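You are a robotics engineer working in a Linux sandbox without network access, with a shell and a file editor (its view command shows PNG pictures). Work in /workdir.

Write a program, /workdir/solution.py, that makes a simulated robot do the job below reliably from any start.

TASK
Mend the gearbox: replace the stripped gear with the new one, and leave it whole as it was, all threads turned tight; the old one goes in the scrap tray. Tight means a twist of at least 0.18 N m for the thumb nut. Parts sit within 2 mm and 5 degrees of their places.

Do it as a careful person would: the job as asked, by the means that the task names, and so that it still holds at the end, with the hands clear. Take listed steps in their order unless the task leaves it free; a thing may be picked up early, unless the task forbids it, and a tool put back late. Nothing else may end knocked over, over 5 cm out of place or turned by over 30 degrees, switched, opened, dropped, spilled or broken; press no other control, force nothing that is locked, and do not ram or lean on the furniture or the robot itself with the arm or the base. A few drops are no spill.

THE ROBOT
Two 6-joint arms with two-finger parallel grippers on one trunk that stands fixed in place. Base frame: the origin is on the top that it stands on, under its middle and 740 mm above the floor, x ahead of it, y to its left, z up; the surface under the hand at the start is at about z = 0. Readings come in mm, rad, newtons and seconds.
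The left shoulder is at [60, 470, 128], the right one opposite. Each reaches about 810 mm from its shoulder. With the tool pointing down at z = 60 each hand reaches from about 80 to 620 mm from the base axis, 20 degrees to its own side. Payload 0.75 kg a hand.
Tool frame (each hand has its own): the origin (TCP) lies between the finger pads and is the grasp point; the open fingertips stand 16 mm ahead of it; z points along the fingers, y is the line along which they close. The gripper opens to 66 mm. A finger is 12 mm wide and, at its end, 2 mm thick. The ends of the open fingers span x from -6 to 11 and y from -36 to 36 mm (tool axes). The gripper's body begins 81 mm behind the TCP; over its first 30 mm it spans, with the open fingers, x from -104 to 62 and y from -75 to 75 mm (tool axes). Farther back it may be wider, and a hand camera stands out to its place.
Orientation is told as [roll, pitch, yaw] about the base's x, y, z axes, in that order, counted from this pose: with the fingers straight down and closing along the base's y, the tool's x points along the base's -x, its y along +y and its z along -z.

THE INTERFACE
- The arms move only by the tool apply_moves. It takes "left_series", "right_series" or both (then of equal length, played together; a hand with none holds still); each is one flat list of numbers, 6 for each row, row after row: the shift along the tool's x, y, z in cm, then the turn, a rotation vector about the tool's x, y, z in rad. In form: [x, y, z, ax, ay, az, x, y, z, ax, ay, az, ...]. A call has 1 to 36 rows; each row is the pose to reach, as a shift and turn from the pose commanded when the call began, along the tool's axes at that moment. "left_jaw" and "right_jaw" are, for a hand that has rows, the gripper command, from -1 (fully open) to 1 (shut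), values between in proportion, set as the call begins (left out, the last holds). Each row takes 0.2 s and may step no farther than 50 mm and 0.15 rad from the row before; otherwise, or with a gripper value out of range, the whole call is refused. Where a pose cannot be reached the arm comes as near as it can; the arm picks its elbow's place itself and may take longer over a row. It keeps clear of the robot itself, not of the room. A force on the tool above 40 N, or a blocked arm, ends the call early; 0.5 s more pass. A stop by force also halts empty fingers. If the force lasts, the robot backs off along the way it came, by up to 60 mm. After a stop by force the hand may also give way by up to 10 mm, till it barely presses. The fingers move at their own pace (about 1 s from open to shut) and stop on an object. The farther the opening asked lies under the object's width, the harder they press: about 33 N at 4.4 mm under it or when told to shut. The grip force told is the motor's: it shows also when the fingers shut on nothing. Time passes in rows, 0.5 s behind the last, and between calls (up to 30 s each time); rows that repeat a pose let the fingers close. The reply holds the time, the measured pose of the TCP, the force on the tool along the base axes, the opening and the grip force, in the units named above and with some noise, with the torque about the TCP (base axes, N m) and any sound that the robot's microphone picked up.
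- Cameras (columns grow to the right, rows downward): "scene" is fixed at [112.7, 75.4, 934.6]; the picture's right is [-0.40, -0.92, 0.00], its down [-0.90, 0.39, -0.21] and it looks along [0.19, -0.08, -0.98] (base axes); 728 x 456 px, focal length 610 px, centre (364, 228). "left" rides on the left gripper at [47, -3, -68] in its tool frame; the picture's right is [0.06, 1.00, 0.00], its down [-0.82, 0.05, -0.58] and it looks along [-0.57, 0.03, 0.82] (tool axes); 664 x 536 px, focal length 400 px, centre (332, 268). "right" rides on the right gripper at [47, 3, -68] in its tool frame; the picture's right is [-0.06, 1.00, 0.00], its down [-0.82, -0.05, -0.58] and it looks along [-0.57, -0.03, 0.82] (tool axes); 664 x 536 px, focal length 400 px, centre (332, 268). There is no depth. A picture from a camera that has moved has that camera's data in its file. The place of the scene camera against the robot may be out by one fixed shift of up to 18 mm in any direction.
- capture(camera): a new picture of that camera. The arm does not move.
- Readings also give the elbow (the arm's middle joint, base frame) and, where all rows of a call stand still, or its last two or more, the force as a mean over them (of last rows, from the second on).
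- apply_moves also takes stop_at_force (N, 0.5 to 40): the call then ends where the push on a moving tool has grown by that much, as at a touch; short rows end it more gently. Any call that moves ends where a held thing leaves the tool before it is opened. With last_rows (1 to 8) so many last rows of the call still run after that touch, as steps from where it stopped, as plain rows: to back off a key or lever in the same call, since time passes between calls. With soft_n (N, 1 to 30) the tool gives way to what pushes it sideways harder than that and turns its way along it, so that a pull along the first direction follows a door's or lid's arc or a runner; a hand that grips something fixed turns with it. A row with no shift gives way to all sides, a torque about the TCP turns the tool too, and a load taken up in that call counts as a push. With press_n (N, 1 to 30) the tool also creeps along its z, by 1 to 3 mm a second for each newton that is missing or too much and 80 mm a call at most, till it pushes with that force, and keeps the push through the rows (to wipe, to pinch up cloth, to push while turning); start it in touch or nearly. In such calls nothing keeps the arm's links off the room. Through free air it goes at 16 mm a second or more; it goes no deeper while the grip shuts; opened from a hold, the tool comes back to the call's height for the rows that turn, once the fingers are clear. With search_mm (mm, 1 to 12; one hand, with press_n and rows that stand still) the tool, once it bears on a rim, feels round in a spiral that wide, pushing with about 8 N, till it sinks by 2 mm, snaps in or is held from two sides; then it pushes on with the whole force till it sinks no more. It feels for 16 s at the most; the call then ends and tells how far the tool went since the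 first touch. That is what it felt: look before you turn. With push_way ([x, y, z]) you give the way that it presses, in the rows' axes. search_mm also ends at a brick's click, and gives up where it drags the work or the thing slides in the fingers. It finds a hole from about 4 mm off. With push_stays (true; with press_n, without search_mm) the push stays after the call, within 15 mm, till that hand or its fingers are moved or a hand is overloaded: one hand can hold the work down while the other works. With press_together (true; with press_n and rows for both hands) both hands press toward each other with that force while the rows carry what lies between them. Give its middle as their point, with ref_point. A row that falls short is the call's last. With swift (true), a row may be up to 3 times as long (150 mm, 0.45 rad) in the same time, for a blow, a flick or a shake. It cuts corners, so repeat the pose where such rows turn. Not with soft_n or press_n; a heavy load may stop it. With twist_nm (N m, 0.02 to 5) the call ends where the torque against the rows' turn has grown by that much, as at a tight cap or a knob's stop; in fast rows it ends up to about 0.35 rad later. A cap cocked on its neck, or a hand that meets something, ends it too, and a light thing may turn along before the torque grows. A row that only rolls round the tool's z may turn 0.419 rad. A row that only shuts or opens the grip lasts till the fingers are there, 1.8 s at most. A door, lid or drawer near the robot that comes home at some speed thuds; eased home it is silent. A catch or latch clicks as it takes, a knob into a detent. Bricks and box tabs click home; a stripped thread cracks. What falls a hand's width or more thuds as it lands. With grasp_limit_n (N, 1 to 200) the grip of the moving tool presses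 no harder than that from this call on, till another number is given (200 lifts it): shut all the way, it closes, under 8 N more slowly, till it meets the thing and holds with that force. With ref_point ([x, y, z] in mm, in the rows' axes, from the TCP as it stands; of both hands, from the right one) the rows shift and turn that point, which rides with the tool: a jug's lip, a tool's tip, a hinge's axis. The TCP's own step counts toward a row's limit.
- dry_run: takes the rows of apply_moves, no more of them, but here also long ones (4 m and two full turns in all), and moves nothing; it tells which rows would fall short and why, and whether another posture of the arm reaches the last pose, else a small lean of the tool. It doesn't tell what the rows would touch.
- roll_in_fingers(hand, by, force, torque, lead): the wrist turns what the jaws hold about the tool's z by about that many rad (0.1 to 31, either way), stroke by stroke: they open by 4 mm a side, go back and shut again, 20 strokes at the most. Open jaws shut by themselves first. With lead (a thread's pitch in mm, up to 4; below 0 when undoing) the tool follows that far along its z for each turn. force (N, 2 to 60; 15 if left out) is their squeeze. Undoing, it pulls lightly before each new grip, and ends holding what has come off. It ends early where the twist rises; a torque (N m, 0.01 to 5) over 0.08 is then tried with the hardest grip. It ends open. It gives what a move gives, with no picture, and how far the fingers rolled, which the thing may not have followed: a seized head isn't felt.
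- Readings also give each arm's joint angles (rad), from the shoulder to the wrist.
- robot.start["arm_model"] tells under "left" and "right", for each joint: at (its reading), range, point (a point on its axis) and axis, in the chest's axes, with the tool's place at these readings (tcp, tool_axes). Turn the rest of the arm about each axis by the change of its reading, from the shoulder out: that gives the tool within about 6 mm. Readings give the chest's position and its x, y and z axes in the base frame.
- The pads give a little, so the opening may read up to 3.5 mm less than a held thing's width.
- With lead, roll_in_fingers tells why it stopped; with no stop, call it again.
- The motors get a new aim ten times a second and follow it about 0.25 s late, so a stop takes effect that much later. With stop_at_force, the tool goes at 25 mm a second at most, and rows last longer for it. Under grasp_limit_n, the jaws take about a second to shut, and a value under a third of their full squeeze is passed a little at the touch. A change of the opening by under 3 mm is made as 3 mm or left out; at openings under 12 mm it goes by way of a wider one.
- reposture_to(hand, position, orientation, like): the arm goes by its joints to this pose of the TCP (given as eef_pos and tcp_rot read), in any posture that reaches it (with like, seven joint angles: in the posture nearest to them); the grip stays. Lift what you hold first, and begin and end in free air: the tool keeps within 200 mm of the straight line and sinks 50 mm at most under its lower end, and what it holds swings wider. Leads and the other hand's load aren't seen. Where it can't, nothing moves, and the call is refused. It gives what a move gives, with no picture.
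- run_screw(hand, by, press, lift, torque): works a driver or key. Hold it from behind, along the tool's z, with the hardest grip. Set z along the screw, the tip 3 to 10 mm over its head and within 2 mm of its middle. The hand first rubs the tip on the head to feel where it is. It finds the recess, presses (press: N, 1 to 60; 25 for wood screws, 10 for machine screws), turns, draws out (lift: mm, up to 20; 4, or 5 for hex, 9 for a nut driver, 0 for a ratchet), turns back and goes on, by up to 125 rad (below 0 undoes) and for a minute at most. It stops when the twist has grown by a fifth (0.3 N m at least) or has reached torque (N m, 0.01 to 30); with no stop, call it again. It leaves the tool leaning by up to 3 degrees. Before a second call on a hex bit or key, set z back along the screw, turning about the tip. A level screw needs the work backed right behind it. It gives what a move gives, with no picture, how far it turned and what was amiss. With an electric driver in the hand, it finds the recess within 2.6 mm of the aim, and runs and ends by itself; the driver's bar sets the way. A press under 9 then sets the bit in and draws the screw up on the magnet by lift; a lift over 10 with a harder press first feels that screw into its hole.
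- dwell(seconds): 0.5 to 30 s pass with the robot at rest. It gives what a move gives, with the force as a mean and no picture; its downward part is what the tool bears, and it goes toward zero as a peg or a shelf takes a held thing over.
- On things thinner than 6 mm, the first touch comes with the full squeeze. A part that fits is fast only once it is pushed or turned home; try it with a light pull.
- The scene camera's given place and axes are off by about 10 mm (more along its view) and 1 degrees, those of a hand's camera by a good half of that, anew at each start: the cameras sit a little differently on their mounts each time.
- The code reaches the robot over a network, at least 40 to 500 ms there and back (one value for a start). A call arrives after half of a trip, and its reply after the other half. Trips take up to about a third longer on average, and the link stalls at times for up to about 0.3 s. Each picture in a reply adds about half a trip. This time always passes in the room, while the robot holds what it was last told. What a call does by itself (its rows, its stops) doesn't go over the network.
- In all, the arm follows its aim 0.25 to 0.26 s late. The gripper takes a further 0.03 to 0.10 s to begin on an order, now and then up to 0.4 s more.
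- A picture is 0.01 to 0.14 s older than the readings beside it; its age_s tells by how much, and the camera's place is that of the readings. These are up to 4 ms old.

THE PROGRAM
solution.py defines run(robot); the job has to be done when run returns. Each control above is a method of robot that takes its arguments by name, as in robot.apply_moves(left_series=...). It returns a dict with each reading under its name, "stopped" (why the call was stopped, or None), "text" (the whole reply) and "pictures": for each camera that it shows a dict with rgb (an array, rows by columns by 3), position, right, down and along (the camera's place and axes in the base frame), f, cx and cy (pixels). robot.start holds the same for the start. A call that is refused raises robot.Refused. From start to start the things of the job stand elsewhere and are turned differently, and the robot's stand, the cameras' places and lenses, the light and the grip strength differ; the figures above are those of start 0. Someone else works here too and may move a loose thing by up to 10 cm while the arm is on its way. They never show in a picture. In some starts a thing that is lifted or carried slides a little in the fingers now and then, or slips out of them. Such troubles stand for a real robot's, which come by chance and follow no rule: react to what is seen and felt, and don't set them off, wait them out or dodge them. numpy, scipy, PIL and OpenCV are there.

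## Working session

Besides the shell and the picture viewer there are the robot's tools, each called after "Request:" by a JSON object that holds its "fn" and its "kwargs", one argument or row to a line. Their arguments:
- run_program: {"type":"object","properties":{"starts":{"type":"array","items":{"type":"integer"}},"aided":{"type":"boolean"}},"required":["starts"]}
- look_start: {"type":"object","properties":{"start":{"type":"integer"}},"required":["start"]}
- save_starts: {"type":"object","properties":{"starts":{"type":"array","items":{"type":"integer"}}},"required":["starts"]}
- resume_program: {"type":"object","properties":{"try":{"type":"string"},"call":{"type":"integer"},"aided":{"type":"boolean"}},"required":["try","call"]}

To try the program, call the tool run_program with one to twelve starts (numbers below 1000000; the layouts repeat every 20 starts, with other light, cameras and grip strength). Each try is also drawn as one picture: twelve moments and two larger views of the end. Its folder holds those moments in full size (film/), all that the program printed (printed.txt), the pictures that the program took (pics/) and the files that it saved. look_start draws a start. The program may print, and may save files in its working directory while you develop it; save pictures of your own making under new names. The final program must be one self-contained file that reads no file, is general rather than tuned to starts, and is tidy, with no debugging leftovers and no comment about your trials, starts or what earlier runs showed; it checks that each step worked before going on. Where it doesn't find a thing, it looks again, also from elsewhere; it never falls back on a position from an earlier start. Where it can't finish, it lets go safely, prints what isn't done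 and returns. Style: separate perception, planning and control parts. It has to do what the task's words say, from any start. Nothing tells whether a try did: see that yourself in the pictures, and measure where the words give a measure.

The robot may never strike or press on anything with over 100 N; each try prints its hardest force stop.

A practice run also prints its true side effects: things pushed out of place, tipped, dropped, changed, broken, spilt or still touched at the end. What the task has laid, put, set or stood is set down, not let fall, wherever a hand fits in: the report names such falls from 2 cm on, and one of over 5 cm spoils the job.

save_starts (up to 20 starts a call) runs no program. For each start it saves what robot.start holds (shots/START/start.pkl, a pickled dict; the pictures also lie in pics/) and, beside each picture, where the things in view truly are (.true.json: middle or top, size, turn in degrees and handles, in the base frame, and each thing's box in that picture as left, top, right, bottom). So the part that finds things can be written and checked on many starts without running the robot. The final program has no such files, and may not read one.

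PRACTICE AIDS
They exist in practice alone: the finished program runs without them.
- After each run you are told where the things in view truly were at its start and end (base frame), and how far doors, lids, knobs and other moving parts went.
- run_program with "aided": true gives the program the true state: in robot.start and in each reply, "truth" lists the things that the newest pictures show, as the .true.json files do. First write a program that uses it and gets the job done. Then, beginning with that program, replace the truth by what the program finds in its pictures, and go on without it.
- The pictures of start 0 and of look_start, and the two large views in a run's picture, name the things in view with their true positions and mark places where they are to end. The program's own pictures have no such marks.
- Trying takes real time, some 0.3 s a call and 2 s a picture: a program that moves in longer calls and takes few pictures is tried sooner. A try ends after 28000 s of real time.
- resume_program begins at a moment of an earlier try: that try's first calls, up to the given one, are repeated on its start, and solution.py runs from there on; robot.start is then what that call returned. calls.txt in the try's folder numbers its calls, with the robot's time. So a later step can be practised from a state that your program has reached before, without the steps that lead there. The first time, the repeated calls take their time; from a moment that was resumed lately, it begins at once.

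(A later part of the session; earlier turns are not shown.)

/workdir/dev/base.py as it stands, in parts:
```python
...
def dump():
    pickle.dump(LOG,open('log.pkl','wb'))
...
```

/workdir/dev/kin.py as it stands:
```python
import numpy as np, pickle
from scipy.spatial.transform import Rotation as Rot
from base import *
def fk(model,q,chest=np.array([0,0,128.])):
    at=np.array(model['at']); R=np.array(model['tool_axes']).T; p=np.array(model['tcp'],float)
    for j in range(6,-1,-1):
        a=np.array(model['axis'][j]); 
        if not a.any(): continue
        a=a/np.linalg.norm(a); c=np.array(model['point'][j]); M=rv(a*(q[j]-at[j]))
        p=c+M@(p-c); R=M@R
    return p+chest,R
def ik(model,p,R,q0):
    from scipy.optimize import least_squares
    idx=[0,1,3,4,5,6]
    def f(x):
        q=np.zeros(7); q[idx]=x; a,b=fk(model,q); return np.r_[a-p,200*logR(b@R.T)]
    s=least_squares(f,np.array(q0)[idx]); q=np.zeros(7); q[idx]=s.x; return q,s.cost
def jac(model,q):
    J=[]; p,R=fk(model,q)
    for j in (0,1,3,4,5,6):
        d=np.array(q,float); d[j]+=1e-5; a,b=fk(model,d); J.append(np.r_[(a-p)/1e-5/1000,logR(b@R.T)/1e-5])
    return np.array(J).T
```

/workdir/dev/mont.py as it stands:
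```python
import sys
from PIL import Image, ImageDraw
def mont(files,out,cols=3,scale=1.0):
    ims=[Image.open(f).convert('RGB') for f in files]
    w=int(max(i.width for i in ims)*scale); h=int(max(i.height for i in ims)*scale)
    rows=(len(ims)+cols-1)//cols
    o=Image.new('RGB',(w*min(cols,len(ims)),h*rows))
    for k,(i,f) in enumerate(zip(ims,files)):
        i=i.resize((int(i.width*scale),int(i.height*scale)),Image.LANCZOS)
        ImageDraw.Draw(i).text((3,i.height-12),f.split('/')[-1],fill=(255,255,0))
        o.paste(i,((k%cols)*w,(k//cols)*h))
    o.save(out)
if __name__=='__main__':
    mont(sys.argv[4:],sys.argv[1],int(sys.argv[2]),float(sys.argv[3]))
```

Request:
{"fn": "run_program", "kwargs": {
  "starts": [0,8,9],
  "aided": true
}}

```text
start 0: the program ran to its end; ended at 130 s after 110 calls; force stops 0; side effects: none; picture: runs/004_start0/film.png
truly, at the start (base frame, mm): gearbox housing middle [326.0, 35.0, 58.0], turned -100.0 degrees; new gear middle [167.0, 261.0, 16.0], turned -119.0 degrees; blue gear middle [312.0, 48.0, 65.0], turned -100.0 degrees; red gear middle [305.0, 10.0, 73.0], turned -100.0 degrees; bridge bar middle [312.0, 48.0, 89.0], turned -100.0 degrees; thumb nut middle [328.0, 141.0, 100.0], turned -100.0 degrees; thumb nut middle [296.0, -45.0, 100.0], turned -100.0 degrees; stripped gear middle [318.0, 86.0, 57.0], turned -100.0 degrees; scrap top [324.0, -168.0, 14.0], turned -90.0 degrees; scrap tray middle [324.0, -168.0, 23.0], turned -90.0 degrees; repair board middle [325.0, 100.0, 9.0], turned -90.0 degrees; gearbox leaflet middle [581.0, 70.0, 133.0], turned -89.0 degrees; duster middle [374.0, -421.0, 16.0], its own corners [[296.0, -471.0, 1.0], [269.0, -395.0, 10.0], [463.0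, -411.0, 1.0], [377.0, -510.0, 4.0]], 30% lying open
truly, at the end (base frame, mm): gearbox housing middle [326.0, 35.0, 58.0], turned -100.0 degrees; new gear middle [167.0, 261.0, 16.0], turned -119.0 degrees; blue gear middle [312.0, 48.0, 65.0], turned -100.0 degrees; red gear middle [305.0, 10.0, 73.0], turned -100.0 degrees; bridge bar middle [312.0, 48.0, 89.0], turned -100.0 degrees; thumb nut middle [328.0, 141.0, 100.0], turned -100.0 degrees; thumb nut middle [296.0, -45.0, 100.0], turned -100.0 degrees; stripped gear middle [318.0, 86.0, 57.0], turned -100.0 degrees; scrap top [324.0, -168.0, 14.0], turned -90.0 degrees; scrap tray middle [324.0, -168.0, 23.0], turned -90.0 degrees; repair board middle [325.0, 100.0, 9.0], turned -90.0 degrees; gearbox leaflet middle [581.0, 70.0, 133.0], turned -89.0 degrees; orange club t-shirt middle [350.0, 613.0, 39.0], its own corners (two of the hem, then the upper outer ends) [[355.0, 694.0, 6.0], [373.0, 618.0, 5.0], [252.0, 597.0, 5.0], [423.0, 674.0, 7.0]], the middle of its top edge [298.0, 521.0, 6.0], 17% lying open; laundry tub middle [340.0, 622.0, 45.0], turned 180.0 degrees; duster middle [374.0, -421.0, 16.0], its own corners [[296.0, -471.0, 1.0], [269.0, -395.0, 10.0], [463.0, -411.0, 1.0], [377.0, -510.0, 4.0]], 30% lying open
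2 cmd [318.8 -75.8 160. ] [0.    0.    0.356] meas [317.3 -75.2 141.4] [-0.024, 0.033, 0.368] err [ -1.5   0.6 -18.6] F [2.2, 2.8, -1.1] T [0.04, 0.0, 0.06] w 65.9 0.1 stop None []
move t 106.3 cmd [299.6   4.3 160. ] [-0.105  0.393 -1.054] meas [299.1   3.9 153.4] [-0.121, 0.38, -1.047] err [-0.5 -0.4 -6.6] F [-0.1, -1.5, 1.1] T [-0.07, -0.03, 0.07] w 65.9 0.1 stop None []
move t 108.7 cmd [318.8 -24.7 160. ] [ 0.     0.    -0.105] meas [319.7 -25.  140.7] [-0.036, 0.021, -0.119] err [  0.9  -0.3 -19.3] F [4.7, 7.6, 0.7] T [0.04, 0.04, -0.05] w 65.9 0.1 stop None []
move t 112.0 cmd [299.9 -46.1 260. ] [0.    0.    1.349] meas [302.3 -46.7 248.4] [0.011, 0.033, 1.339] err [  2.4  -0.6 -11.6] F [-1.4, -5.1, -3.8] T [0.01, -0.01, -0.01] w 65.9 0.1 stop None []
move t 115.9 cmd [295.  -53.9 260. ] [ 0.012 -0.039 -0.37 ] meas [298.3 -52.1 243.4] [-0.024, -0.031, -0.366] err [  3.3   1.8 -16.6] F [3.4, 4.4, 1.8] T [0.09, 0.0, 0.05] w 65.9 0.0 stop None []
move t 117.9 cmd [285.1 -19.9 160. ] [0.   0.   0.35] meas [287.4 -22.4 156.3] [-0.009, 0.011, 0.34] err [ 2.3 -2.5 -3.7] F [0.3, 1.1, 1.9] T [-0.08, -0.02, -0.03] w 65.9 0.0 stop None []
move t 119.2 cmd [321.4 -38.2 160. ] [0.    0.    0.105] meas [318.8 -40.2 151.1] [-0.021, 0.014, 0.112] err [-2.6 -2.  -8.9] F [-2.1, -3.2, -0.7] T [0.02, 0.02, 0.08] w 65.9 0.0 stop None []
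move t 120.5 cmd [310.2 -59.4 220. ] [ 0.076  0.067 -0.219] meas [310.5 -58.  202.5] [0.039, 0.079, -0.209] err [  0.3   1.4 -17.5] F [4.4, 6.5, 1.2] T [0.03, -0.05, 0.05] w 65.9 0.0 stop None []
move t 122.4 cmd [273.8 -60.  220. ] [0.    0.    0.395] meas [276.8 -57.9 204.2] [-0.021, 0.031, 0.386] err [  3.    2.1 -15.8] F [4.6, 6.5, 1.7] T [0.03, 0.04, -0.05] w 65.9 0.0 stop None []
move t 124.2 cmd [292.1 -25.2 150. ] [0.    0.    1.046] meas [292.6 -29.4 140.8] [0.0, 0.03, 1.033] err [ 0.5 -4.2 -9.2] F [-3.5, -4.7, -0.7] T [-0.06, 0.03, -0.06] w 65.9 0.1 stop None []
move t 127.5 cmd [295.2   2.8 220. ] [ 0.216  0.095 -0.382] meas [296.9   1.7 196.1] [0.164, 0.099, -0.386] err [  1.7  -1.1 -23.9] F [0.8, 0.6, -1.7] T [0.05, -0.01, 0.05] w 65.9 0.1 stop None []
move t 128.7 cmd [317.2 -19.  160. ] [ 0.     0.    -0.241] meas [314.4 -20.1 150.4] [-0.021, 0.014, -0.246] err [-2.8 -1.1 -9.6] F [-3.9, -6.7, -1.2] T [0.05, 0.0, -0.05] w 65.9 0.1 stop None []
move t 130.2 cmd [312. -52. 260.] [0. 0. 0.] meas [312.2 -48.  238.2] [-0.04, 0.023, -0.002] err [  0.2   4.  -21.8] F [0.8, 1.2, -2.4] T [0.03, 0.01, -0.04] w 65.9 0.1 stop None []

start 8: the program crashed; ended at 71 s after 57 calls; force stops 0; side effects: none; picture: runs/004_start8/film.png
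truly, at the start (base frame, mm): gearbox housing middle [403.0, 30.0, 58.0], turned -83.0 degrees; new gear middle [326.0, 271.0, 24.0], turned -166.0 degrees; blue gear middle [385.0, 38.0, 65.0], turned -83.0 degrees; red gear middle [390.0, -1.0, 73.0], turned -83.0 degrees; bridge bar middle [385.0, 38.0, 89.0], turned -83.0 degrees; thumb nut middle [374.0, 131.0, 100.0], turned -83.0 degrees; thumb nut middle [397.0, -55.0, 100.0], turned -83.0 degrees; stripped gear middle [381.0, 77.0, 57.0], turned -83.0 degrees; scrap top [374.0, -221.0, 14.0], turned -91.0 degrees; scrap tray middle [374.0, -221.0, 23.0], turned -91.0 degrees; repair board middle [379.0, 47.0, 9.0], turned -91.0 degrees; gearbox leaflet middle [640.0, 49.0, 133.0], turned -89.0 degrees; duster middle [424.0, -471.0, 16.0], its own corners [[346.0, -521.0, 1.0], [319.0, -445.0, 10.0], [513.0, -461.0, 1.0], [427.0, -560.0, 4.0]], 30% lying open
truly, at the end (base frame, mm): gearbox housing middle [403.0, 30.0, 58.0], turned -83.0 degrees; new gear middle [326.0, 271.0, 24.0], turned -166.0 degrees; blue gear middle [385.0, 38.0, 65.0], turned -83.0 degrees; red gear middle [390.0, -1.0, 73.0], turned -83.0 degrees; bridge bar middle [385.0, 38.0, 89.0], turned -83.0 degrees; thumb nut middle [374.0, 131.0, 100.0], turned -83.0 degrees; thumb nut middle [397.0, -55.0, 100.0], turned -83.0 degrees; stripped gear middle [381.0, 77.0, 57.0], turned -83.0 degrees; scrap top [374.0, -221.0, 14.0], turned -91.0 degrees; duster middle [424.0, -471.0, 16.0], its own corners [[346.0, -521.0, 1.0], [319.0, -445.0, 10.0], [513.0, -461.0, 1.0], [427.0, -560.0, 4.0]], 30% lying open; scrap tray middle [374.0, -221.0, 23.0], turned -91.0 degrees; orange club t-shirt middle [400.0, 563.0, 39.0], its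 own corners (two of the hem, then the upper outer ends) [[405.0, 644.0, 6.0], [423.0, 568.0, 5.0], [302.0, 547.0, 5.0], [473.0, 624.0, 7.0]], the middle of its top edge [348.0, 471.0, 6.0], 17% lying open; laundry tub middle [390.0, 572.0, 45.0], turned 180.0 degrees; repair board middle [379.0, 47.0, 9.0], turned -91.0 degrees
-1.037] err [  0.3  -1.7 -16. ] F [-1.6, 1.9, -3.0] T [0.01, -0.02, 0.06] w 66.1 0.0 stop None []
move t 55.9 cmd [353.1 135.3 150. ] [0.    0.    0.351] meas [352.2 134.  135.7] [0.032, 0.012, 0.34] err [ -0.9  -1.3 -14.3] F [3.9, -4.7, 0.7] T [0.04, 0.03, -0.06] w 66.1 0.0 stop None []
move t 57.3 cmd [359.2  96.3 150. ] [-0.118  0.056  0.315] meas [357.9 100.3 142.1] [-0.091, 0.061, 0.326] err [-1.3  4.  -7.9] F [-3.8, 4.6, -0.2] T [0.07, 0.07, 0.08] w 66.1 0.1 stop None []
move t 59.5 cmd [380.9  75.9 150. ] [ 0.     0.    -0.227] meas [380.   79.  140.5] [0.014, 0.019, -0.215] err [-0.9  3.1 -9.5] F [-2.3, 2.5, 0.2] T [0.0, 0.02, 0.04] w 66.1 0.1 stop None []
move t 62.0 cmd [350.5 165.2 220. ] [ 0.     0.    -1.076] meas [351.8 161.4 206.9] [-0.005, 0.03, -1.072] err [  1.3  -3.8 -13.1] F [4.5, -4.1, 1.1] T [-0.07, -0.02, 0.04] w 66.1 0.0 stop None []
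move t 64.9 cmd [386.8  77.8 160. ] [-0.001  0.234  0.04 ] meas [383.9  78.6 151.8] [0.017, 0.243, 0.033] err [-2.9  0.8 -8.2] F [-6.2, 5.8, -2.6] T [-0.03, -0.04, -0.06] w 66.1 0.1 stop None []
move t 66.6 cmd [373.3 114.9 180. ] [0.    0.    0.385] meas [373.9 115.1 164.3] [0.033, 0.012, 0.379] err [  0.6   0.2 -15.7] F [5.3, -5.1, 1.3] T [0.04, 0.03, -0.06] w 66.1 0.1 stop None []
move t 68.4 cmd [385. 138. 260.] [0. 0. 0.] meas [382.9 135.7 248.6] [0.019, 0.018, 0.003] err [ -2.1  -2.3 -11.4] F [-2.8, 3.2, -3.0] T [0.03, -0.03, 0.08] w 66.1 0.0 stop None []
repost t 70.3 cmd [260. 380. 280.] [0. 0. 0.] meas [261.4 378.7 276.8] [0.007, 0.012, 0.002] err [ 1.4 -1.3 -3.2] F [2.8, -2.2, 1.9] T [0.03, 0.03, 0.07] w 66.1 0.0 stop None []
Traceback (most recent call last):
  File "solution.py", line 51, in run
    A.repost([c[0],c[1]+sg*100,260],R0)
    ~~~~~~~~^^^^^^^^^^^^^^^^^^^^^^^^^^^
  File "solution.py", line 27, in repost
    s.r=s.robot.reposture_to(hand=s.side,position=[float(x) for x in p],orientation=[float(x) for x in R_to_rpy(R)])
        ~~~~~~~~~~~~~~~~~~~~^^^^^^^^^^^^^^^^^^^^^^^^^^^^^^^^^^^^^^^^^^^^^^^^^^^^^^^^^^^^^^^^^^^^^^^^^^^^^^^^^^^^^^^^
Refused: it found no way there; nothing moved

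start 9: the program crashed; ended at 1 s after 2 calls; force stops 0; side effects: none; picture: runs/004_start9/film.png
truly, at the start (base frame, mm): gearbox housing middle [324.0, -116.0, 58.0], turned -115.0 degrees; new gear middle [286.0, 163.0, 20.0], turned 17.0 degrees; blue gear middle [313.0, -100.0, 65.0], turned -115.0 degrees; red gear middle [297.0, -136.0, 73.0], turned -115.0 degrees; bridge bar middle [313.0, -100.0, 89.0], turned -115.0 degrees; thumb nut middle [352.0, -15.0, 100.0], turned -115.0 degrees; thumb nut middle [274.0, -186.0, 100.0], turned -115.0 degrees; stripped gear middle [329.0, -65.0, 57.0], turned -115.0 degrees; scrap top [329.0, -344.0, 14.0], turned -89.0 degrees; orange club t-shirt middle [350.0, 463.0, 39.0], its own corners (two of the hem, then the upper outer ends) [[354.0, 544.0, 6.0], [373.0, 468.0, 5.0], [251.0, 447.0, 5.0], [423.0, 524.0, 7.0]], the middle of its top edge [297.0, 371.0, 6.0], 17% lying open; laundry tub middle [340.0, 472.0, 45.0], turned -180.0 degrees; scrap tray middle [329.0, -344.0, 23.0], turned -89.0 degrees; duster middle [375.0, -571.0, 16.0], its own corners [[297.0, -621.0, 1.0], [269.0, -544.0, 10.0], [463.0, -561.0, 1.0], [377.0, -660.0, 4.0]], 30% lying open; repair board middle [325.0, -76.0, 9.0], turned -89.0 degrees
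truly, at the end (base frame, mm): gearbox housing middle [324.0, -116.0, 58.0], turned -115.0 degrees; new gear middle [286.0, 163.0, 20.0], turned 17.0 degrees; blue gear middle [313.0, -100.0, 65.0], turned -115.0 degrees; red gear middle [297.0, -136.0, 73.0], turned -115.0 degrees; bridge bar middle [313.0, -100.0, 89.0], turned -115.0 degrees; thumb nut middle [352.0, -15.0, 100.0], turned -115.0 degrees; thumb nut middle [274.0, -186.0, 100.0], turned -115.0 degrees; stripped gear middle [329.0, -65.0, 57.0], turned -115.0 degrees; scrap top [329.0, -344.0, 14.0], turned -89.0 degrees; orange club t-shirt middle [350.0, 463.0, 39.0], its own corners (two of the hem, then the upper outer ends) [[354.0, 544.0, 6.0], [373.0, 468.0, 5.0], [251.0, 447.0, 5.0], [423.0, 524.0, 7.0]], the middle of its top edge [297.0, 371.0, 6.0], 17% lying open; laundry tub middle [340.0, 472.0, 45.0], turned -180.0 degrees; scrap tray middle [329.0, -344.0, 23.0], turned -89.0 degrees; duster middle [375.0, -571.0, 16.0], its own corners [[297.0, -621.0, 1.0], [269.0, -544.0, 10.0], [463.0, -561.0, 1.0], [377.0, -660.0, 4.0]], 30% lying open; repair board middle [325.0, -76.0, 9.0], turned -89.0 degrees
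repost t 1.1 cmd [ 260. -380.  280.] [0. 0. 0.] meas [ 262.7 -380.7  277.9] [-0.005, 0.011, 0.005] err [ 2.7 -0.7 -2.1] F [2.3, -0.1, 2.3] T [0.02, -0.08, 0.04] w 66.0 0.1 stop None []
Traceback (most recent call last):
  File "solution.py", line 51, in run
    A.repost([c[0],c[1]+sg*100,260],R0)
    ~~~~~~~~^^^^^^^^^^^^^^^^^^^^^^^^^^^
  File "solution.py", line 27, in repost
    s.r=s.robot.reposture_to(hand=s.side,position=[float(x) for x in p],orientation=[float(x) for x in R_to_rpy(R)])
        ~~~~~~~~~~~~~~~~~~~~^^^^^^^^^^^^^^^^^^^^^^^^^^^^^^^^^^^^^^^^^^^^^^^^^^^^^^^^^^^^^^^^^^^^^^^^^^^^^^^^^^^^^^^^
Refused: it found no way there; nothing moved
```

```bash
cd /workdir
cd runs/004_start0/pics; ls *.png | wc -l; python3 /workdir/dev/mont.py /workdir/pics/m.png 6 0.5 $(ls *left.png | tail -n +2 | head -24)
```

```text
55
```

View /workdir/pics/m.png

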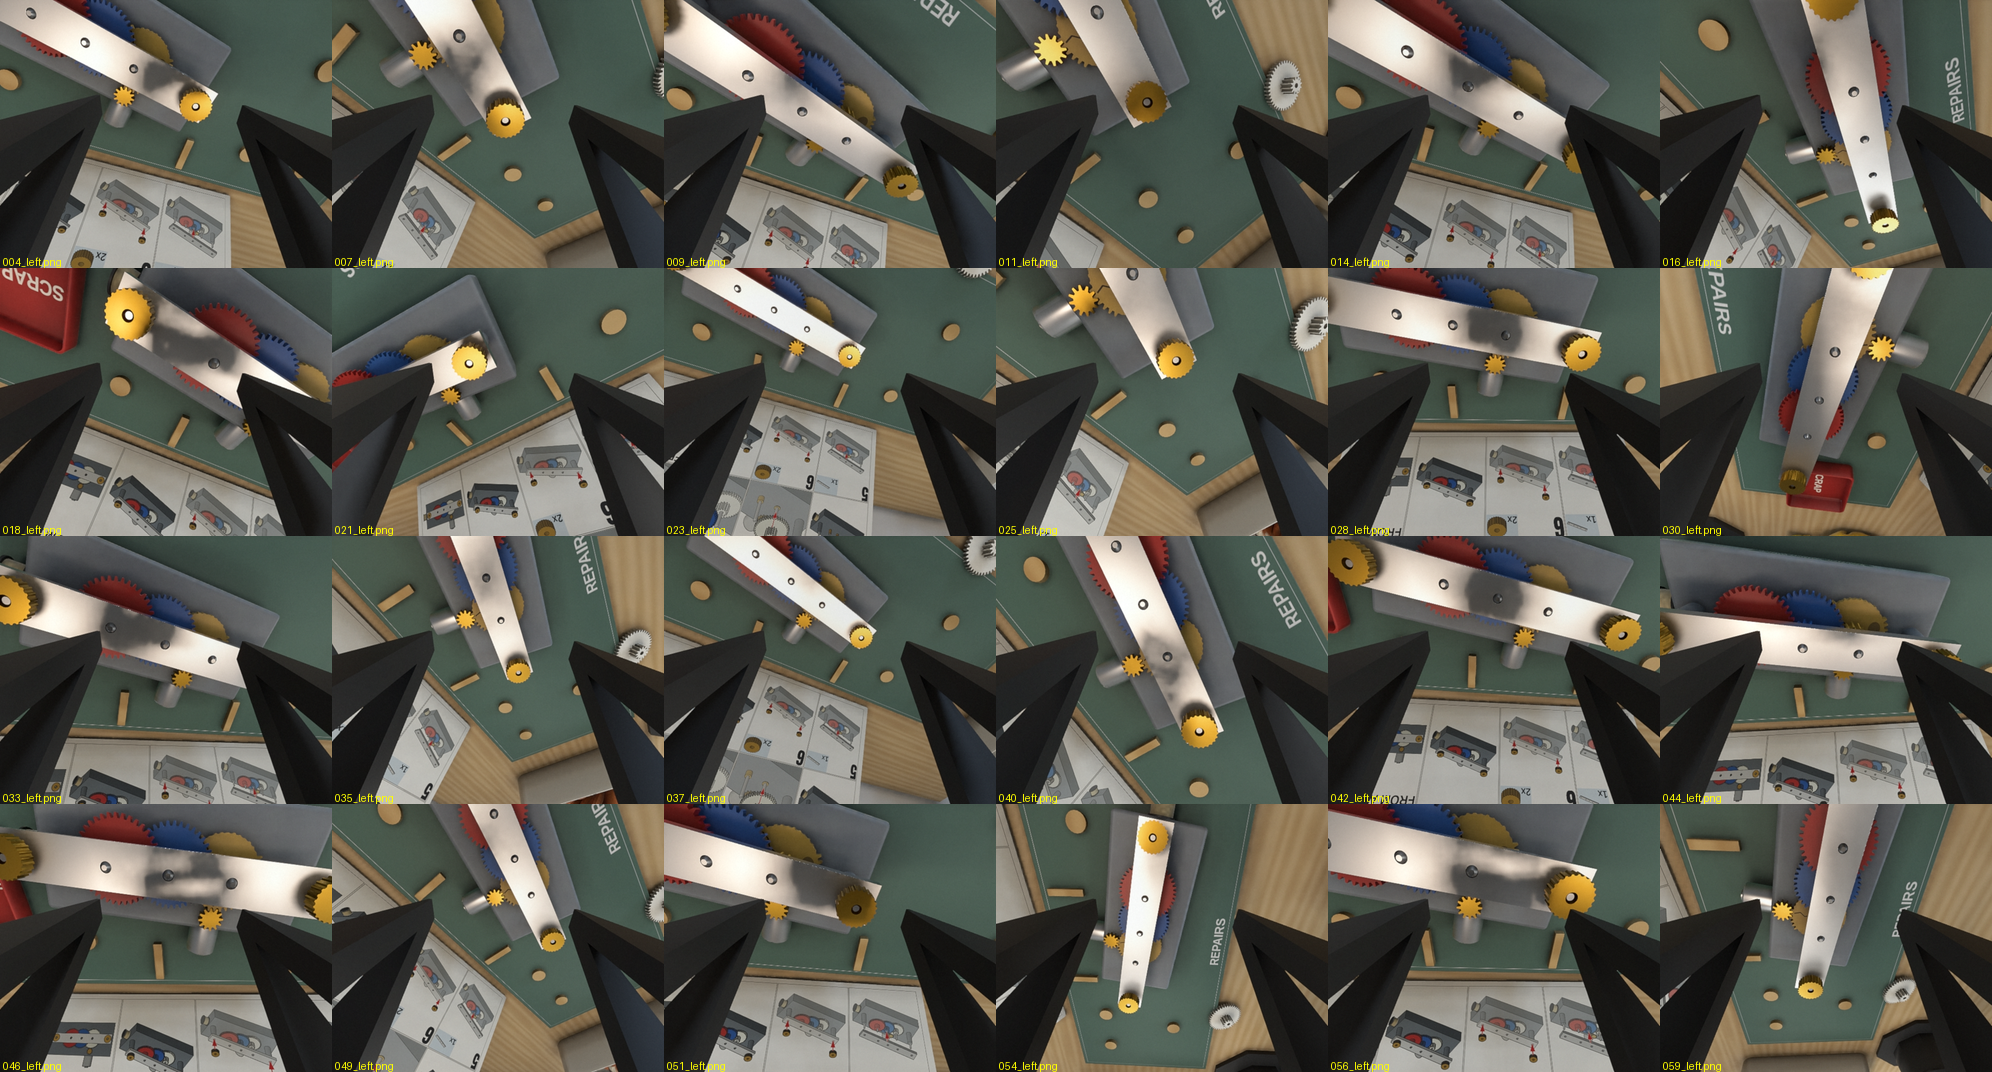

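```bash
cd /workdir; cat > dev/vis0.py <<'EOF'
import numpy as np, cv2, pickle
from scipy.spatial.transform import Rotation as Rot
from scipy.ndimage import map_coordinates
def rv(v): return Rot.from_rotvec(v).as_matrix()
def logR(R): return Rot.from_matrix(R).as_rotvec()
def T(R=np.eye(3),p=(0,0,0)):
    M=np.eye(4); M[:3,:3]=R; M[:3,3]=p; return M
def inv(M): return T(M[:3,:3].T,-M[:3,:3].T@M[:3,3])
def ap(M,P): return np.asarray(P,float)@M[:3,:3].T+M[:3,3]
def camT(pic):
    R=np.array([pic['right'],pic['down'],pic['along']],float).T
    U,_,V=np.linalg.svd(R); return T(U@V,pic['position'])
def proj(pic,Pc): return Pc[...,:2]/Pc[...,2:]*pic['f']+[pic['cx']-.5,pic['cy']-.5]
def line(a,b,step=3):
    a=np.array(a,float);b=np.array(b,float);L=np.linalg.norm(b-a);n=max(2,int(L/step));t=(np.arange(n)+.5)/n
    return a+t[:,None]*(b-a),np.tile((b-a)/L,(n,1))
def circ(x,y,z,r,n=40):
    a=np.arange(n)*2*np.pi/n
    return np.c_[x+r*np.cos(a),y+r*np.sin(a),np.full(n,z)],np.c_[-np.sin(a),np.cos(a),0*a]
def rect(x0,x1,y0,y1,z):
    c=[(x0,y0,z),(x1,y0,z),(x1,y1,z),(x0,y1,z)]
    return [line(c[i],c[(i+1)%4]) for i in range(4)]
def draw(img,pic,M,curves,col=(0,255,0),S=1):
    for P,_ in curves:
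        Pc=ap(M,P); Pc=Pc[Pc[:,2]>5]
        for u in proj(pic,Pc):
            if abs(u).max()<3000: cv2.circle(img,tuple(int(v) for v in ((u+.5)*S-.5)*16),14,col,-1,cv2.LINE_AA,4)
def load(path):
    L=pickle.load(open(path,'rb')); out=[]; last=None
    for d in L:
        if 'cp' in d: last=d
        if d['tag'].startswith('cap'): out.append((d['side'],list(d['pictures'].values())[0],last,d.get('truth')))
    return L,out
EOF
cat > dev/c1.py <<'EOF'
import sys; sys.path.insert(0,'/workdir/dev')
from vis0 import *
L,caps=load('runs/004_start0/log.pkl')
G=T(rv([0,0,np.radians(-100)]),[312,48,0])
cur=rect(-108,108,-15,15,93)+[circ(u,0,93,3.5,12) for u in (-39,0,39)]+[circ(u,0,107,12.5) for u in (-94,94)]+rect(-112,112,-52,52,40)+rect(-112,112,-52,52,10)
ims=[]
for k in (0,5,10,21,26,31):
    s,pic,_,_=caps[k]; im=pic['rgb'].copy(); draw(im,pic,inv(camT(pic))@G,cur); ims.append(im)
cv2.imwrite('pics/m.png',np.vstack([np.hstack(ims[:3]),np.hstack(ims[3:])])[:,:,::-1])
EOF
python3 dev/c1.py
```

```text
(no output)
```

View /workdir/pics/m.png

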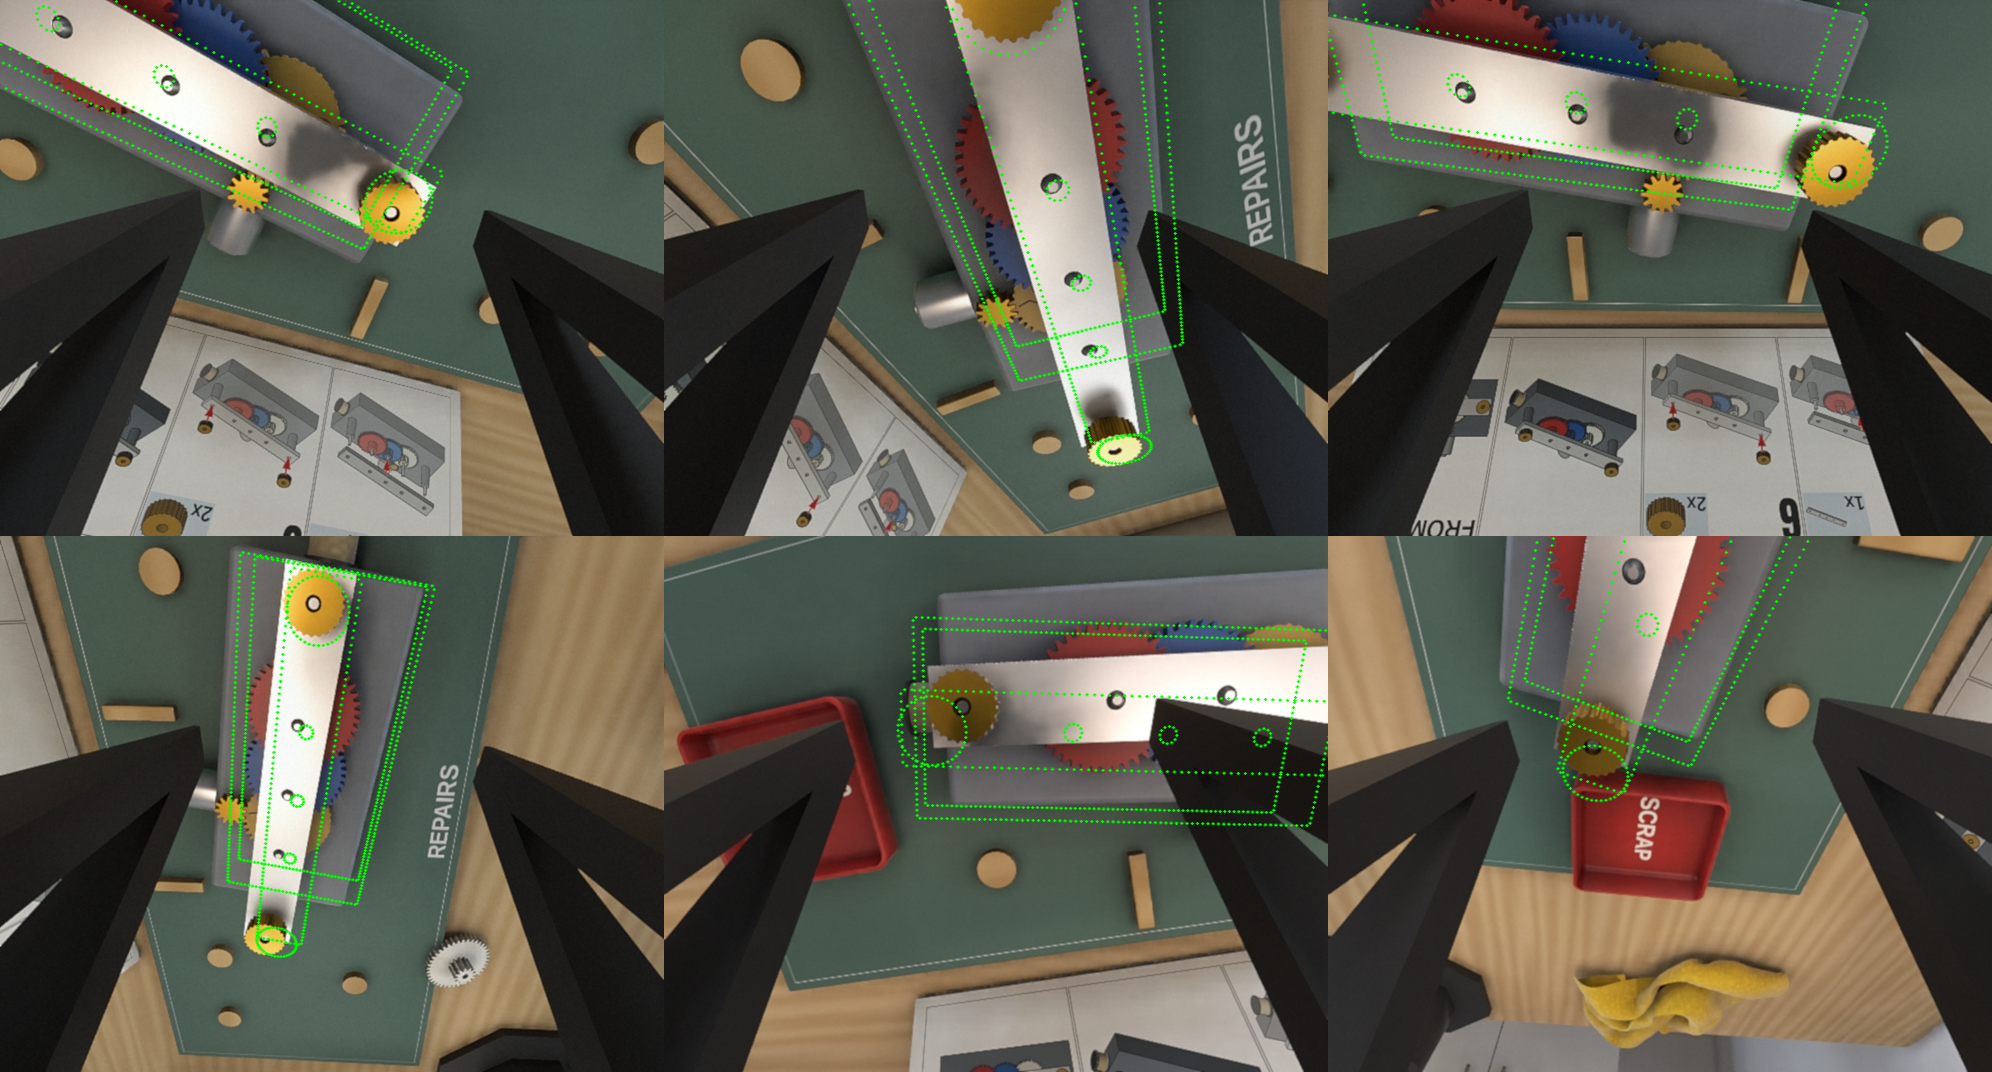

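```bash
cd /workdir; cat > dev/eng0.py <<'EOF'
from vis0 import *
class Box:
    def __init__(s,lo,hi,r=0,crease=True,w=1): s.lo=np.array(lo,float); s.hi=np.array(hi,float); s.r=r; s.crease=crease; s.w=w
    def edges(s,eye,step=3):
        lo,hi=s.lo+s.r,s.hi-s.r; out=[]
        for a in range(3):
            b,c=(a+1)%3,(a+2)%3
            n=max(1,int((hi[a]-lo[a])/step))
            for sb in (-1,1):
                for sc in (-1,1):
                    P=np.zeros((n,3)); P[:,a]=lo[a]+(np.arange(n)+.5)/n*(hi[a]-lo[a]); P[:,b]=hi[b] if sb>0 else lo[b]; P[:,c]=hi[c] if sc>0 else lo[c]
                    d=eye-P[0]; fb,fc=d[b]*sb>s.r,d[c]*sc>s.r
                    N=np.zeros(3)
                    if fb!=fc:
                        N[b],N[c]=sb*abs(d[c]),sc*abs(d[b])
                    elif fb and s.crease: N[b],N[c]=sb,sc
                    else: continue
                    N/=np.linalg.norm(N); out.append((P+s.r*N,np.tile(np.eye(3)[a],(n,1))))
        return np.vstack([o[0] for o in out]),np.vstack([o[1] for o in out])
    def hides(s,eye,P,m=0.6):
        d=P-eye; d=np.where(abs(d)<1e-9,1e-9,d); m=m+s.r*.5
        a,b=(s.lo+m-eye)/d,(s.hi-m-eye)/d
        t0,t1=np.minimum(a,b).max(1),np.maximum(a,b).min(1)
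        return (t0<t1)&(t0<1)&(t1>0)
class Cyl:
    def __init__(s,x,y,r,z0,z1,w=1,top_only=False,solid=True): s.c=np.array([x,y],float); s.r=r; s.z0=z0; s.z1=z1; s.w=w; s.top_only=top_only; s.solid=solid
    def edges(s,eye,step=2):
        n=max(12,int(2*np.pi*s.r/step)); return circ(*s.c,s.z1,s.r,n)
    def hides(s,eye,P,m=0.4):
        if not s.solid: return np.zeros(len(P),bool)
        d=P-eye; e=eye[:2]-s.c; A=(d[:,:2]**2).sum(1)+1e-9; B=d[:,:2]@e; D=B*B-A*(e@e-(s.r-m)**2); q=np.sqrt(np.maximum(D,0))
        dz=np.where(abs(d[:,2])<1e-9,1e-9,d[:,2]); a,b=(s.z0+m-eye[2])/dz,(s.z1-m-eye[2])/dz
        t0=np.maximum((-B-q)/A,np.minimum(a,b)); t1=np.minimum((-B+q)/A,np.maximum(a,b))
        return (D>0)&(t0<t1)&(t0<1)&(t1>0)
def prep(pic):
    if 'img' in pic: return
    rgb=pic['rgb']; pic['img']=cv2.GaussianBlur(np.sqrt(rgb.astype(np.float32)/255),(0,0),0.7)
    dark=(cv2.GaussianBlur(rgb,(0,0),1).max(2)<58).astype(np.uint8); dark[:150]=0
    dark=cv2.morphologyEx(dark,cv2.MORPH_OPEN,np.ones((7,7)))
    n,lab=cv2.connectedComponents(dark); ids=set(lab[-40:,:60].ravel())|set(lab[-40:,-60:].ravel()); ids.discard(0)
    pic['mask']=cv2.dilate(np.isin(lab,list(ids)).astype(np.uint8),np.ones((13,13)))
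def samples(pic,M,solids):
    eye=inv(M)[:3,3]; E=[(s.edges(eye),k) for k,s in enumerate(solids) if s.w>0]
    P=np.vstack([e[0] for e,k in E]); D=np.vstack([e[1] for e,k in E]); K=np.concatenate([np.full(len(e[0]),k) for e,k in E])
    ok=np.ones(len(P),bool)
    for s in solids: ok&=~s.hides(eye,P)
    Pc=ap(M,P); ok&=Pc[:,2]>20; uv=proj(pic,Pc); h,w=pic['mask'].shape
    ok&=(uv[:,0]>3)&(uv[:,0]<w-4)&(uv[:,1]>3)&(uv[:,1]<h-4)
    ok[ok]&=pic['mask'][uv[ok,1].astype(int),uv[ok,0].astype(int)]==0
    return P[ok],D[ok],K[ok]
def profiles(pic,M,P,D,L):
    uv=proj(pic,ap(M,P)); t=proj(pic,ap(M,P+.01*D))-uv; t/=np.linalg.norm(t,axis=1)[:,None]; n=np.c_[t[:,1],-t[:,0]]
    o=np.arange(-L-1,L+1.1,.5); pr=0
    for k in (-1.5,0,1.5):
        xy=((uv+k*t)[:,None]+o[None,:,None]*n[:,None]).astype(np.float32)
        pr=pr+cv2.remap(pic['img'],xy[...,0],xy[...,1],cv2.INTER_CUBIC,borderMode=cv2.BORDER_REPLICATE)/3
    g=pr[:,2:]-pr[:,:-2]; gm=g.mean(2,keepdims=True); g=np.sqrt(gm[...,0]**2+4*((g-gm)**2).sum(2)); o=o[1:-1]
    a,b,c=g[:,:-2],g[:,1:-1],g[:,2:]; pk=(b>a)&(b>=c); off=o[1:-1]+.25*(a-c)/np.minimum(a-2*b+c,-1e-9)
    W=pk*(b**2/(b**2+0.02**2))**2
    return uv,n,np.where(pk,off,0),W
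def jacob(pic,Pc,n):
    z=Pc[:,2]; g=np.c_[n*pic['f']/z[:,None],-(n*Pc[:,:2]).sum(1)*pic['f']/z**2]
    return np.c_[g,np.cross(Pc,g)]
def upd(M,x): return T(rv(x[3:]),x[:3])@M
def fit(pic,M,solids,sched=(16,10,6,4,2.5,1.5,1,1),prior=(20,.1)):
    prep(pic); tot=np.zeros(6); Pi=np.diag([prior[0]**-2.]*3+[prior[1]**-2.]*3)
    for sg in sched:
        P,D,K=samples(pic,M,solids); uv,n,off,W=profiles(pic,M,P,D,int(2.5*sg+2)); J=jacob(pic,ap(M,P),n); x=np.zeros(6)
        for it in range(4):
            r=off-(J@x)[:,None]; q=W*np.exp(-.5*(r/sg)**2); den=q.sum(1)+.15; w=q.sum(1)/den; rr=(q*r).sum(1)/den
            H=(J.T*w)@J/sg**2/4; x+=np.linalg.solve(H+Pi,J.T@rr/sg**2/4-Pi@(tot+x))
        M=upd(M,x); tot+=x
    res=(q*r).sum(1)/(q.sum(1)+1e-9)
    return M,dict(H=H,w=w,P=P,D=D,K=K,res=res,n=n,uv=uv+n*((J@x)+res)[:,None],score=w.mean())
def overlay(pic,M,info,S=1):
    im=cv2.resize(pic['rgb'],None,fx=S,fy=S,interpolation=cv2.INTER_CUBIC)
    for u,w in zip(proj(pic,ap(M,info['P'])),info['w']):
        cv2.circle(im,tuple(int(v) for v in ((u+.5)*S-.5)*16),16,(0,255,0) if w>.5 else (255,0,255),-1,cv2.LINE_AA,4)
    return im
def grid(ims,cols,out):
    ims=list(ims)+[ims[0]*0]*(-len(ims)%cols)
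    cv2.imwrite(out,np.vstack([np.hstack(ims[i:i+cols]) for i in range(0,len(ims),cols)])[:,:,::-1])
EOF
cat > dev/c2.py <<'EOF'
import sys; sys.path.insert(0,'/workdir/dev')
from eng0 import *
import time
np.set_printoptions(suppress=True,linewidth=200,precision=1)
def model(hu=112,hv=52,hz=40,hr=2,hole=3.5,nut=12):
    return [Box((-108,-15,85),(108,15,93)),Box((-hu,-hv,10),(hu,hv,hz),hr,False)]+[Cyl(u,0,hole,92,93,solid=False) for u in (-39,0,39)]+[Cyl(u,0,nut,93,107) for u in (-94,94)]+[Cyl(u,0,32,z,z+6,w=0) for u,z in ((-39,47),(0,55),(39,63))]+[Box((-55,25,10),(-23,86,56),w=0),Box((110,-18,10),(134,18,44),w=0)]
if __name__=='__main__':
    L,caps=load('runs/004_start0/log.pkl')
    G=T(rv([0,0,np.radians(-100)]),[312,48,0]); S=model(); out=[]; t0=time.time()
    for k,(s,pic,last,_) in enumerate(caps):
        M0=inv(camT(pic))@G; best=None
        for dx in (-.06,0,.06):
            for dy in (-.06,0,.06):
                M,info=fit(pic,upd(M0,np.r_[0,0,0,dx,dy,0]),S)
                if best is None or info['score']>best[1]['score']: best=M,info
        M,info=best; out.append(best)
        C=G@inv(M); C0=camT(pic)
        print(k,s,round(info['score'],2),len(info['w']),C[:3,3]-C0[:3,3],np.degrees(logR(C[:3,:3]@C0[:3,:3].T)),'cam',np.degrees(logR(C0[:3,:3].T@C[:3,:3])), np.round(last[s+'_tcp_rot'],2))
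    print(time.time()-t0)
    pickle.dump(out,open('dev/fit0.pkl','wb'))
    grid([overlay(caps[k][1],*out[k]) for k in (0,5,10,21,26,31)],3,'pics/m.png')
EOF
python3 dev/c2.py
```

```text
0 left 0.75 321 [6.6 5.8 3.9] [-2.5  4.1  1.5] cam [ 4.6 -0.3 -2. ] [-0.   0.1  0.2]
1 left 0.71 203 [6.3 8.2 3.8] [-3.8  3.3  2.1] cam [ 5.1  1.1 -1.6] [ 0.  -0.   0.8]
2 left 0.74 343 [4.1 1.1 4. ] [-0.5  3.   2.5] cam [ 3.   2.1 -1.6] [0.  0.  0.4]
3 left 0.78 156 [4.4 5.5 4.4] [-2.9  1.7  2.1] cam [ 3.7 -0.  -1.3] [0.2 0.3 0.9]
4 left 0.75 287 [6.4 3.1 3.8] [-1.6  4.4  2.1] cam [ 4.7  1.1 -1.6] [0.  0.  0.3]
5 left 0.72 320 [5.3 3.  0. ] [-0.1  2.3  1.6] cam [ 1.2  2.5 -0.1] [ 0. -0.  1.]
6 left 0.74 243 [6.  3.  3.3] [-1.9  4.1  1.9] cam [ 4.1  1.  -2.5] [-0.2  0.   0.2]
7 left 0.8 253 [ 0.9 -1.4  0.2] [-0.8  3.4  2.9] cam [ 2.2 -0.7 -3.9] [ 0.   0.  -0.7]
8 left 0.78 372 [7.1 8.8 3.3] [-2.6  3.7  1. ] cam [ 4.3 -0.5 -1.4] [0.  0.  0.3]
9 left 0.78 153 [4.7 8.3 3.4] [-3.5  2.5  2.1] cam [ 4.6  0.6 -1.2] [0.2 0.  0.8]
10 left 0.74 364 [6.4 4.4 5.4] [-1.7  4.6  2.1] cam [ 4.6 -0.3 -2.7] [ 0.   0.  -0.1]
11 left 0.72 336 [-0.7  5.3 -2.3] [-1.6  2.9  2.2] cam [-1.4 -1.3 -3.5] [-0.   0.  -1.6]
12 left 0.72 333 [4.9 1.  2.3] [-0.9  3.3  1.7] cam [ 3.6  0.2 -1.2] [0.1 0.1 0.1]
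13 left 0.76 254 [ 7.3 13.2  3.4] [-3.3  3.2  1.5] cam [ 4.5  1.6 -0.4] [ 0. -0.  1.]
14 left 0.79 362 [7.3 8.3 2.9] [-2.3  3.6  1.4] cam [ 4.3  0.3 -1.3] [0.  0.  0.4]
15 left 0.71 332 [ 7.4 -1.5  3.8] [0.2 3.2 2.2] cam [ 1.5  3.2 -1.5] [-0.1  0.3  0.8]
16 left 0.72 405 [4.9 1.5 5.5] [-0.8  4.2  2.1] cam [ 4.3  0.6 -2. ] [ 0.  0. -0.]
17 left 0.71 350 [4.1 1.5 3.3] [-0.8  3.5  2.5] cam [ 3.4  0.4 -2.7] [ 0.   0.  -0.2]
18 left 0.7 325 [4.9 0.6 6.1] [-0.1  4.2  2.2] cam [ 4.   0.7 -2.4] [-0.1  0.1 -0.2]
19 left 0.76 282 [ 3.3  0.6 -0.5] [0.2 2.1 1.3] cam [ 1.2  2.2 -0. ] [ 0.  -0.   0.8]
20 left 0.74 258 [6.5 3.2 4.2] [-2.3  4.7  2.2] cam [ 4.9 -0.5 -2.8] [0. 0. 0.]
21 left 0.79 509 [6.6 3.1 0.3] [-0.2  2.6  1.5] cam [ 0.1  3.1 -0.1] [-0.1  0.1  1.5]
22 left 0.74 262 [4.6 0.2 4.8] [-0.9  4.4  3. ] cam [ 4.4  0.8 -2.9] [ 0.   0.  -0.1]
23 left 0.75 365 [ 4.   3.6 -0.6] [-0.2  1.6  1.5] cam [ 0.2  2.2 -0.2] [ 0.  -0.   1.5]
24 left 0.76 377 [ 6.2 -1.5  3.3] [-0.4  3.9  2.1] cam [ 3.9  1.3 -1.8] [-0.   0.1  0.1]
25 left 0.75 93 [7.5 5.7 0.4] [-2.9  2.9  2.5] cam [ 3.5  3.2 -0.7] [ 0.  -0.   1.3]
26 right 0.73 261 [  6.8  -3.  -11.8] [-4.1 -0.4 -4. ] cam [-1.  -4.8  3. ] [ 0.   0.4 -0.1]
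27 right 0.68 350 [-0.1  5.  -8.1] [-2.9 -1.4 -5.2] cam [ 2.5 -4.5  3.3] [0.  0.  1.4]
28 right 0.75 208 [13.1 -0.2 -6.6] [-2.7  1.2 -4.6] cam [ 1.8 -4.6  2.3] [-0.   0.   0.2]
29 right 0.67 155 [  7.5 -14.7  -5.5] [ 1.2 -1.5 -4.3] cam [ 0.1 -1.5  4.5] [ 0.2 -0.1 -1.4]
30 right 0.73 161 [12.1  0.5 -7.5] [-3.8 -0.1 -5.1] cam [-0.7 -6.   2.1] [-0.   0.  -0.1]
31 right 0.73 172 [  6.  -17.3  -8.8] [-0.1 -0.9 -5. ] cam [-0.2 -2.3  4.5] [-0.  -0.  -1.3]
32 right 0.68 193 [  7.1  -3.9 -15.5] [-3.7  1.1 -3. ] cam [-0.5 -4.2  2.5] [ 0.   0.5 -0.3]
33 right 0.71 106 [ 11.9 -11.7  -7.7] [-1.   1.3 -4.6] cam [-0.4 -4.   2.8] [-0.  -0.  -1.1]
34 right 0.76 215 [13.7 -9.9 -7.1] [-0.3  0.7 -4. ] cam [ 0.6 -2.8  3. ] [-0.   0.  -0.4]
35 right 0.71 454 [ 8.8  3.4 -7.5] [-3.2  0.7 -4.2] cam [ 2.1 -4.2  2.7] [0.1 0.  0.8]
36 right 0.77 273 [13.5 -3.8 -7.1] [-2.2  1.1 -4.7] cam [ 0.8 -4.6  2.5] [-0.   0.  -0.1]
37 right 0.74 125 [15.3 -4.8 -6.5] [-1.8  1.4 -4.1] cam [ 0.7 -4.2  2.1] [-0.   0.  -0.4]
38 right 0.73 191 [  9.5  -4.4 -10.2] [-3.2 -0.8 -4.3] cam [-0.9 -4.5  2.9] [-0.1  0.2 -0.2]
39 right 0.73 234 [ 7.4  7.  -8.2] [-4.2 -0.  -4.6] cam [ 3.1 -4.9  2.3] [-0.   0.   0.9]
40 right 0.67 116 [12.   6.8 -5.1] [-5.7  0.9 -4.5] cam [ 2.7 -6.7  0.9] [-0.   0.   0.4]
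41 right 0.69 237 [  3.6  -9.7 -13.1] [-2.5  0.2 -3.4] cam [-1.6 -2.2  3.2] [-0.1  0.4 -1.1]
42 right 0.74 138 [12.9 -3.6 -6.9] [-1.9  1.  -4.5] cam [ 0.8 -4.2  2.6] [-0.   0.  -0.1]
43 right 0.75 469 [ 0.2 10.5 -2.7] [-4.9 -1.  -5.5] cam [ 4.3 -5.   3.3] [0.  0.  1.3]
44 right 0.84 143 [14.5 -6.8 -7.1] [-1.7  0.6 -4.9] cam [-0.1 -4.4  2.8] [-0.  -0.  -0.4]
45 right 0.74 228 [13.6  3.5 -7.2] [-4.1  0.9 -5.3] cam [ 2.  -6.   2.2] [-0.   0.   0.3]
46 right 0.77 138 [12.8 -1.4 -7.1] [-2.4  0.9 -4.3] cam [ 1.1 -4.4  2.2] [-0.   0.   0.1]
47 right 0.83 178 [13.2 -3.6 -9.5] [-2.7  1.  -4.4] cam [ 0.1 -4.7  2.3] [ 0.   0.1 -0.2]
48 right 0.81 252 [13.7  7.3 -7.6] [-4.7  0.5 -5. ] cam [ 2.1 -6.3  1.8] [-0.   0.   0.4]
49 right 0.74 461 [ 7.8  4.  -4.9] [-3.   0.6 -4.9] cam [ 2.8 -3.7  3.4] [0. 0. 1.]
50 right 0.73 342 [ 12.6  -8.5 -11.4] [-1.4  1.5 -3.9] cam [ 0.1 -3.6  2.5] [ 0.2  0.1 -0.4]
51 right 0.77 189 [13.1 -4.9 -7.5] [-1.9  1.  -4.6] cam [ 0.5 -4.3  2.6] [-0.   0.  -0.2]
32.347065925598145
```

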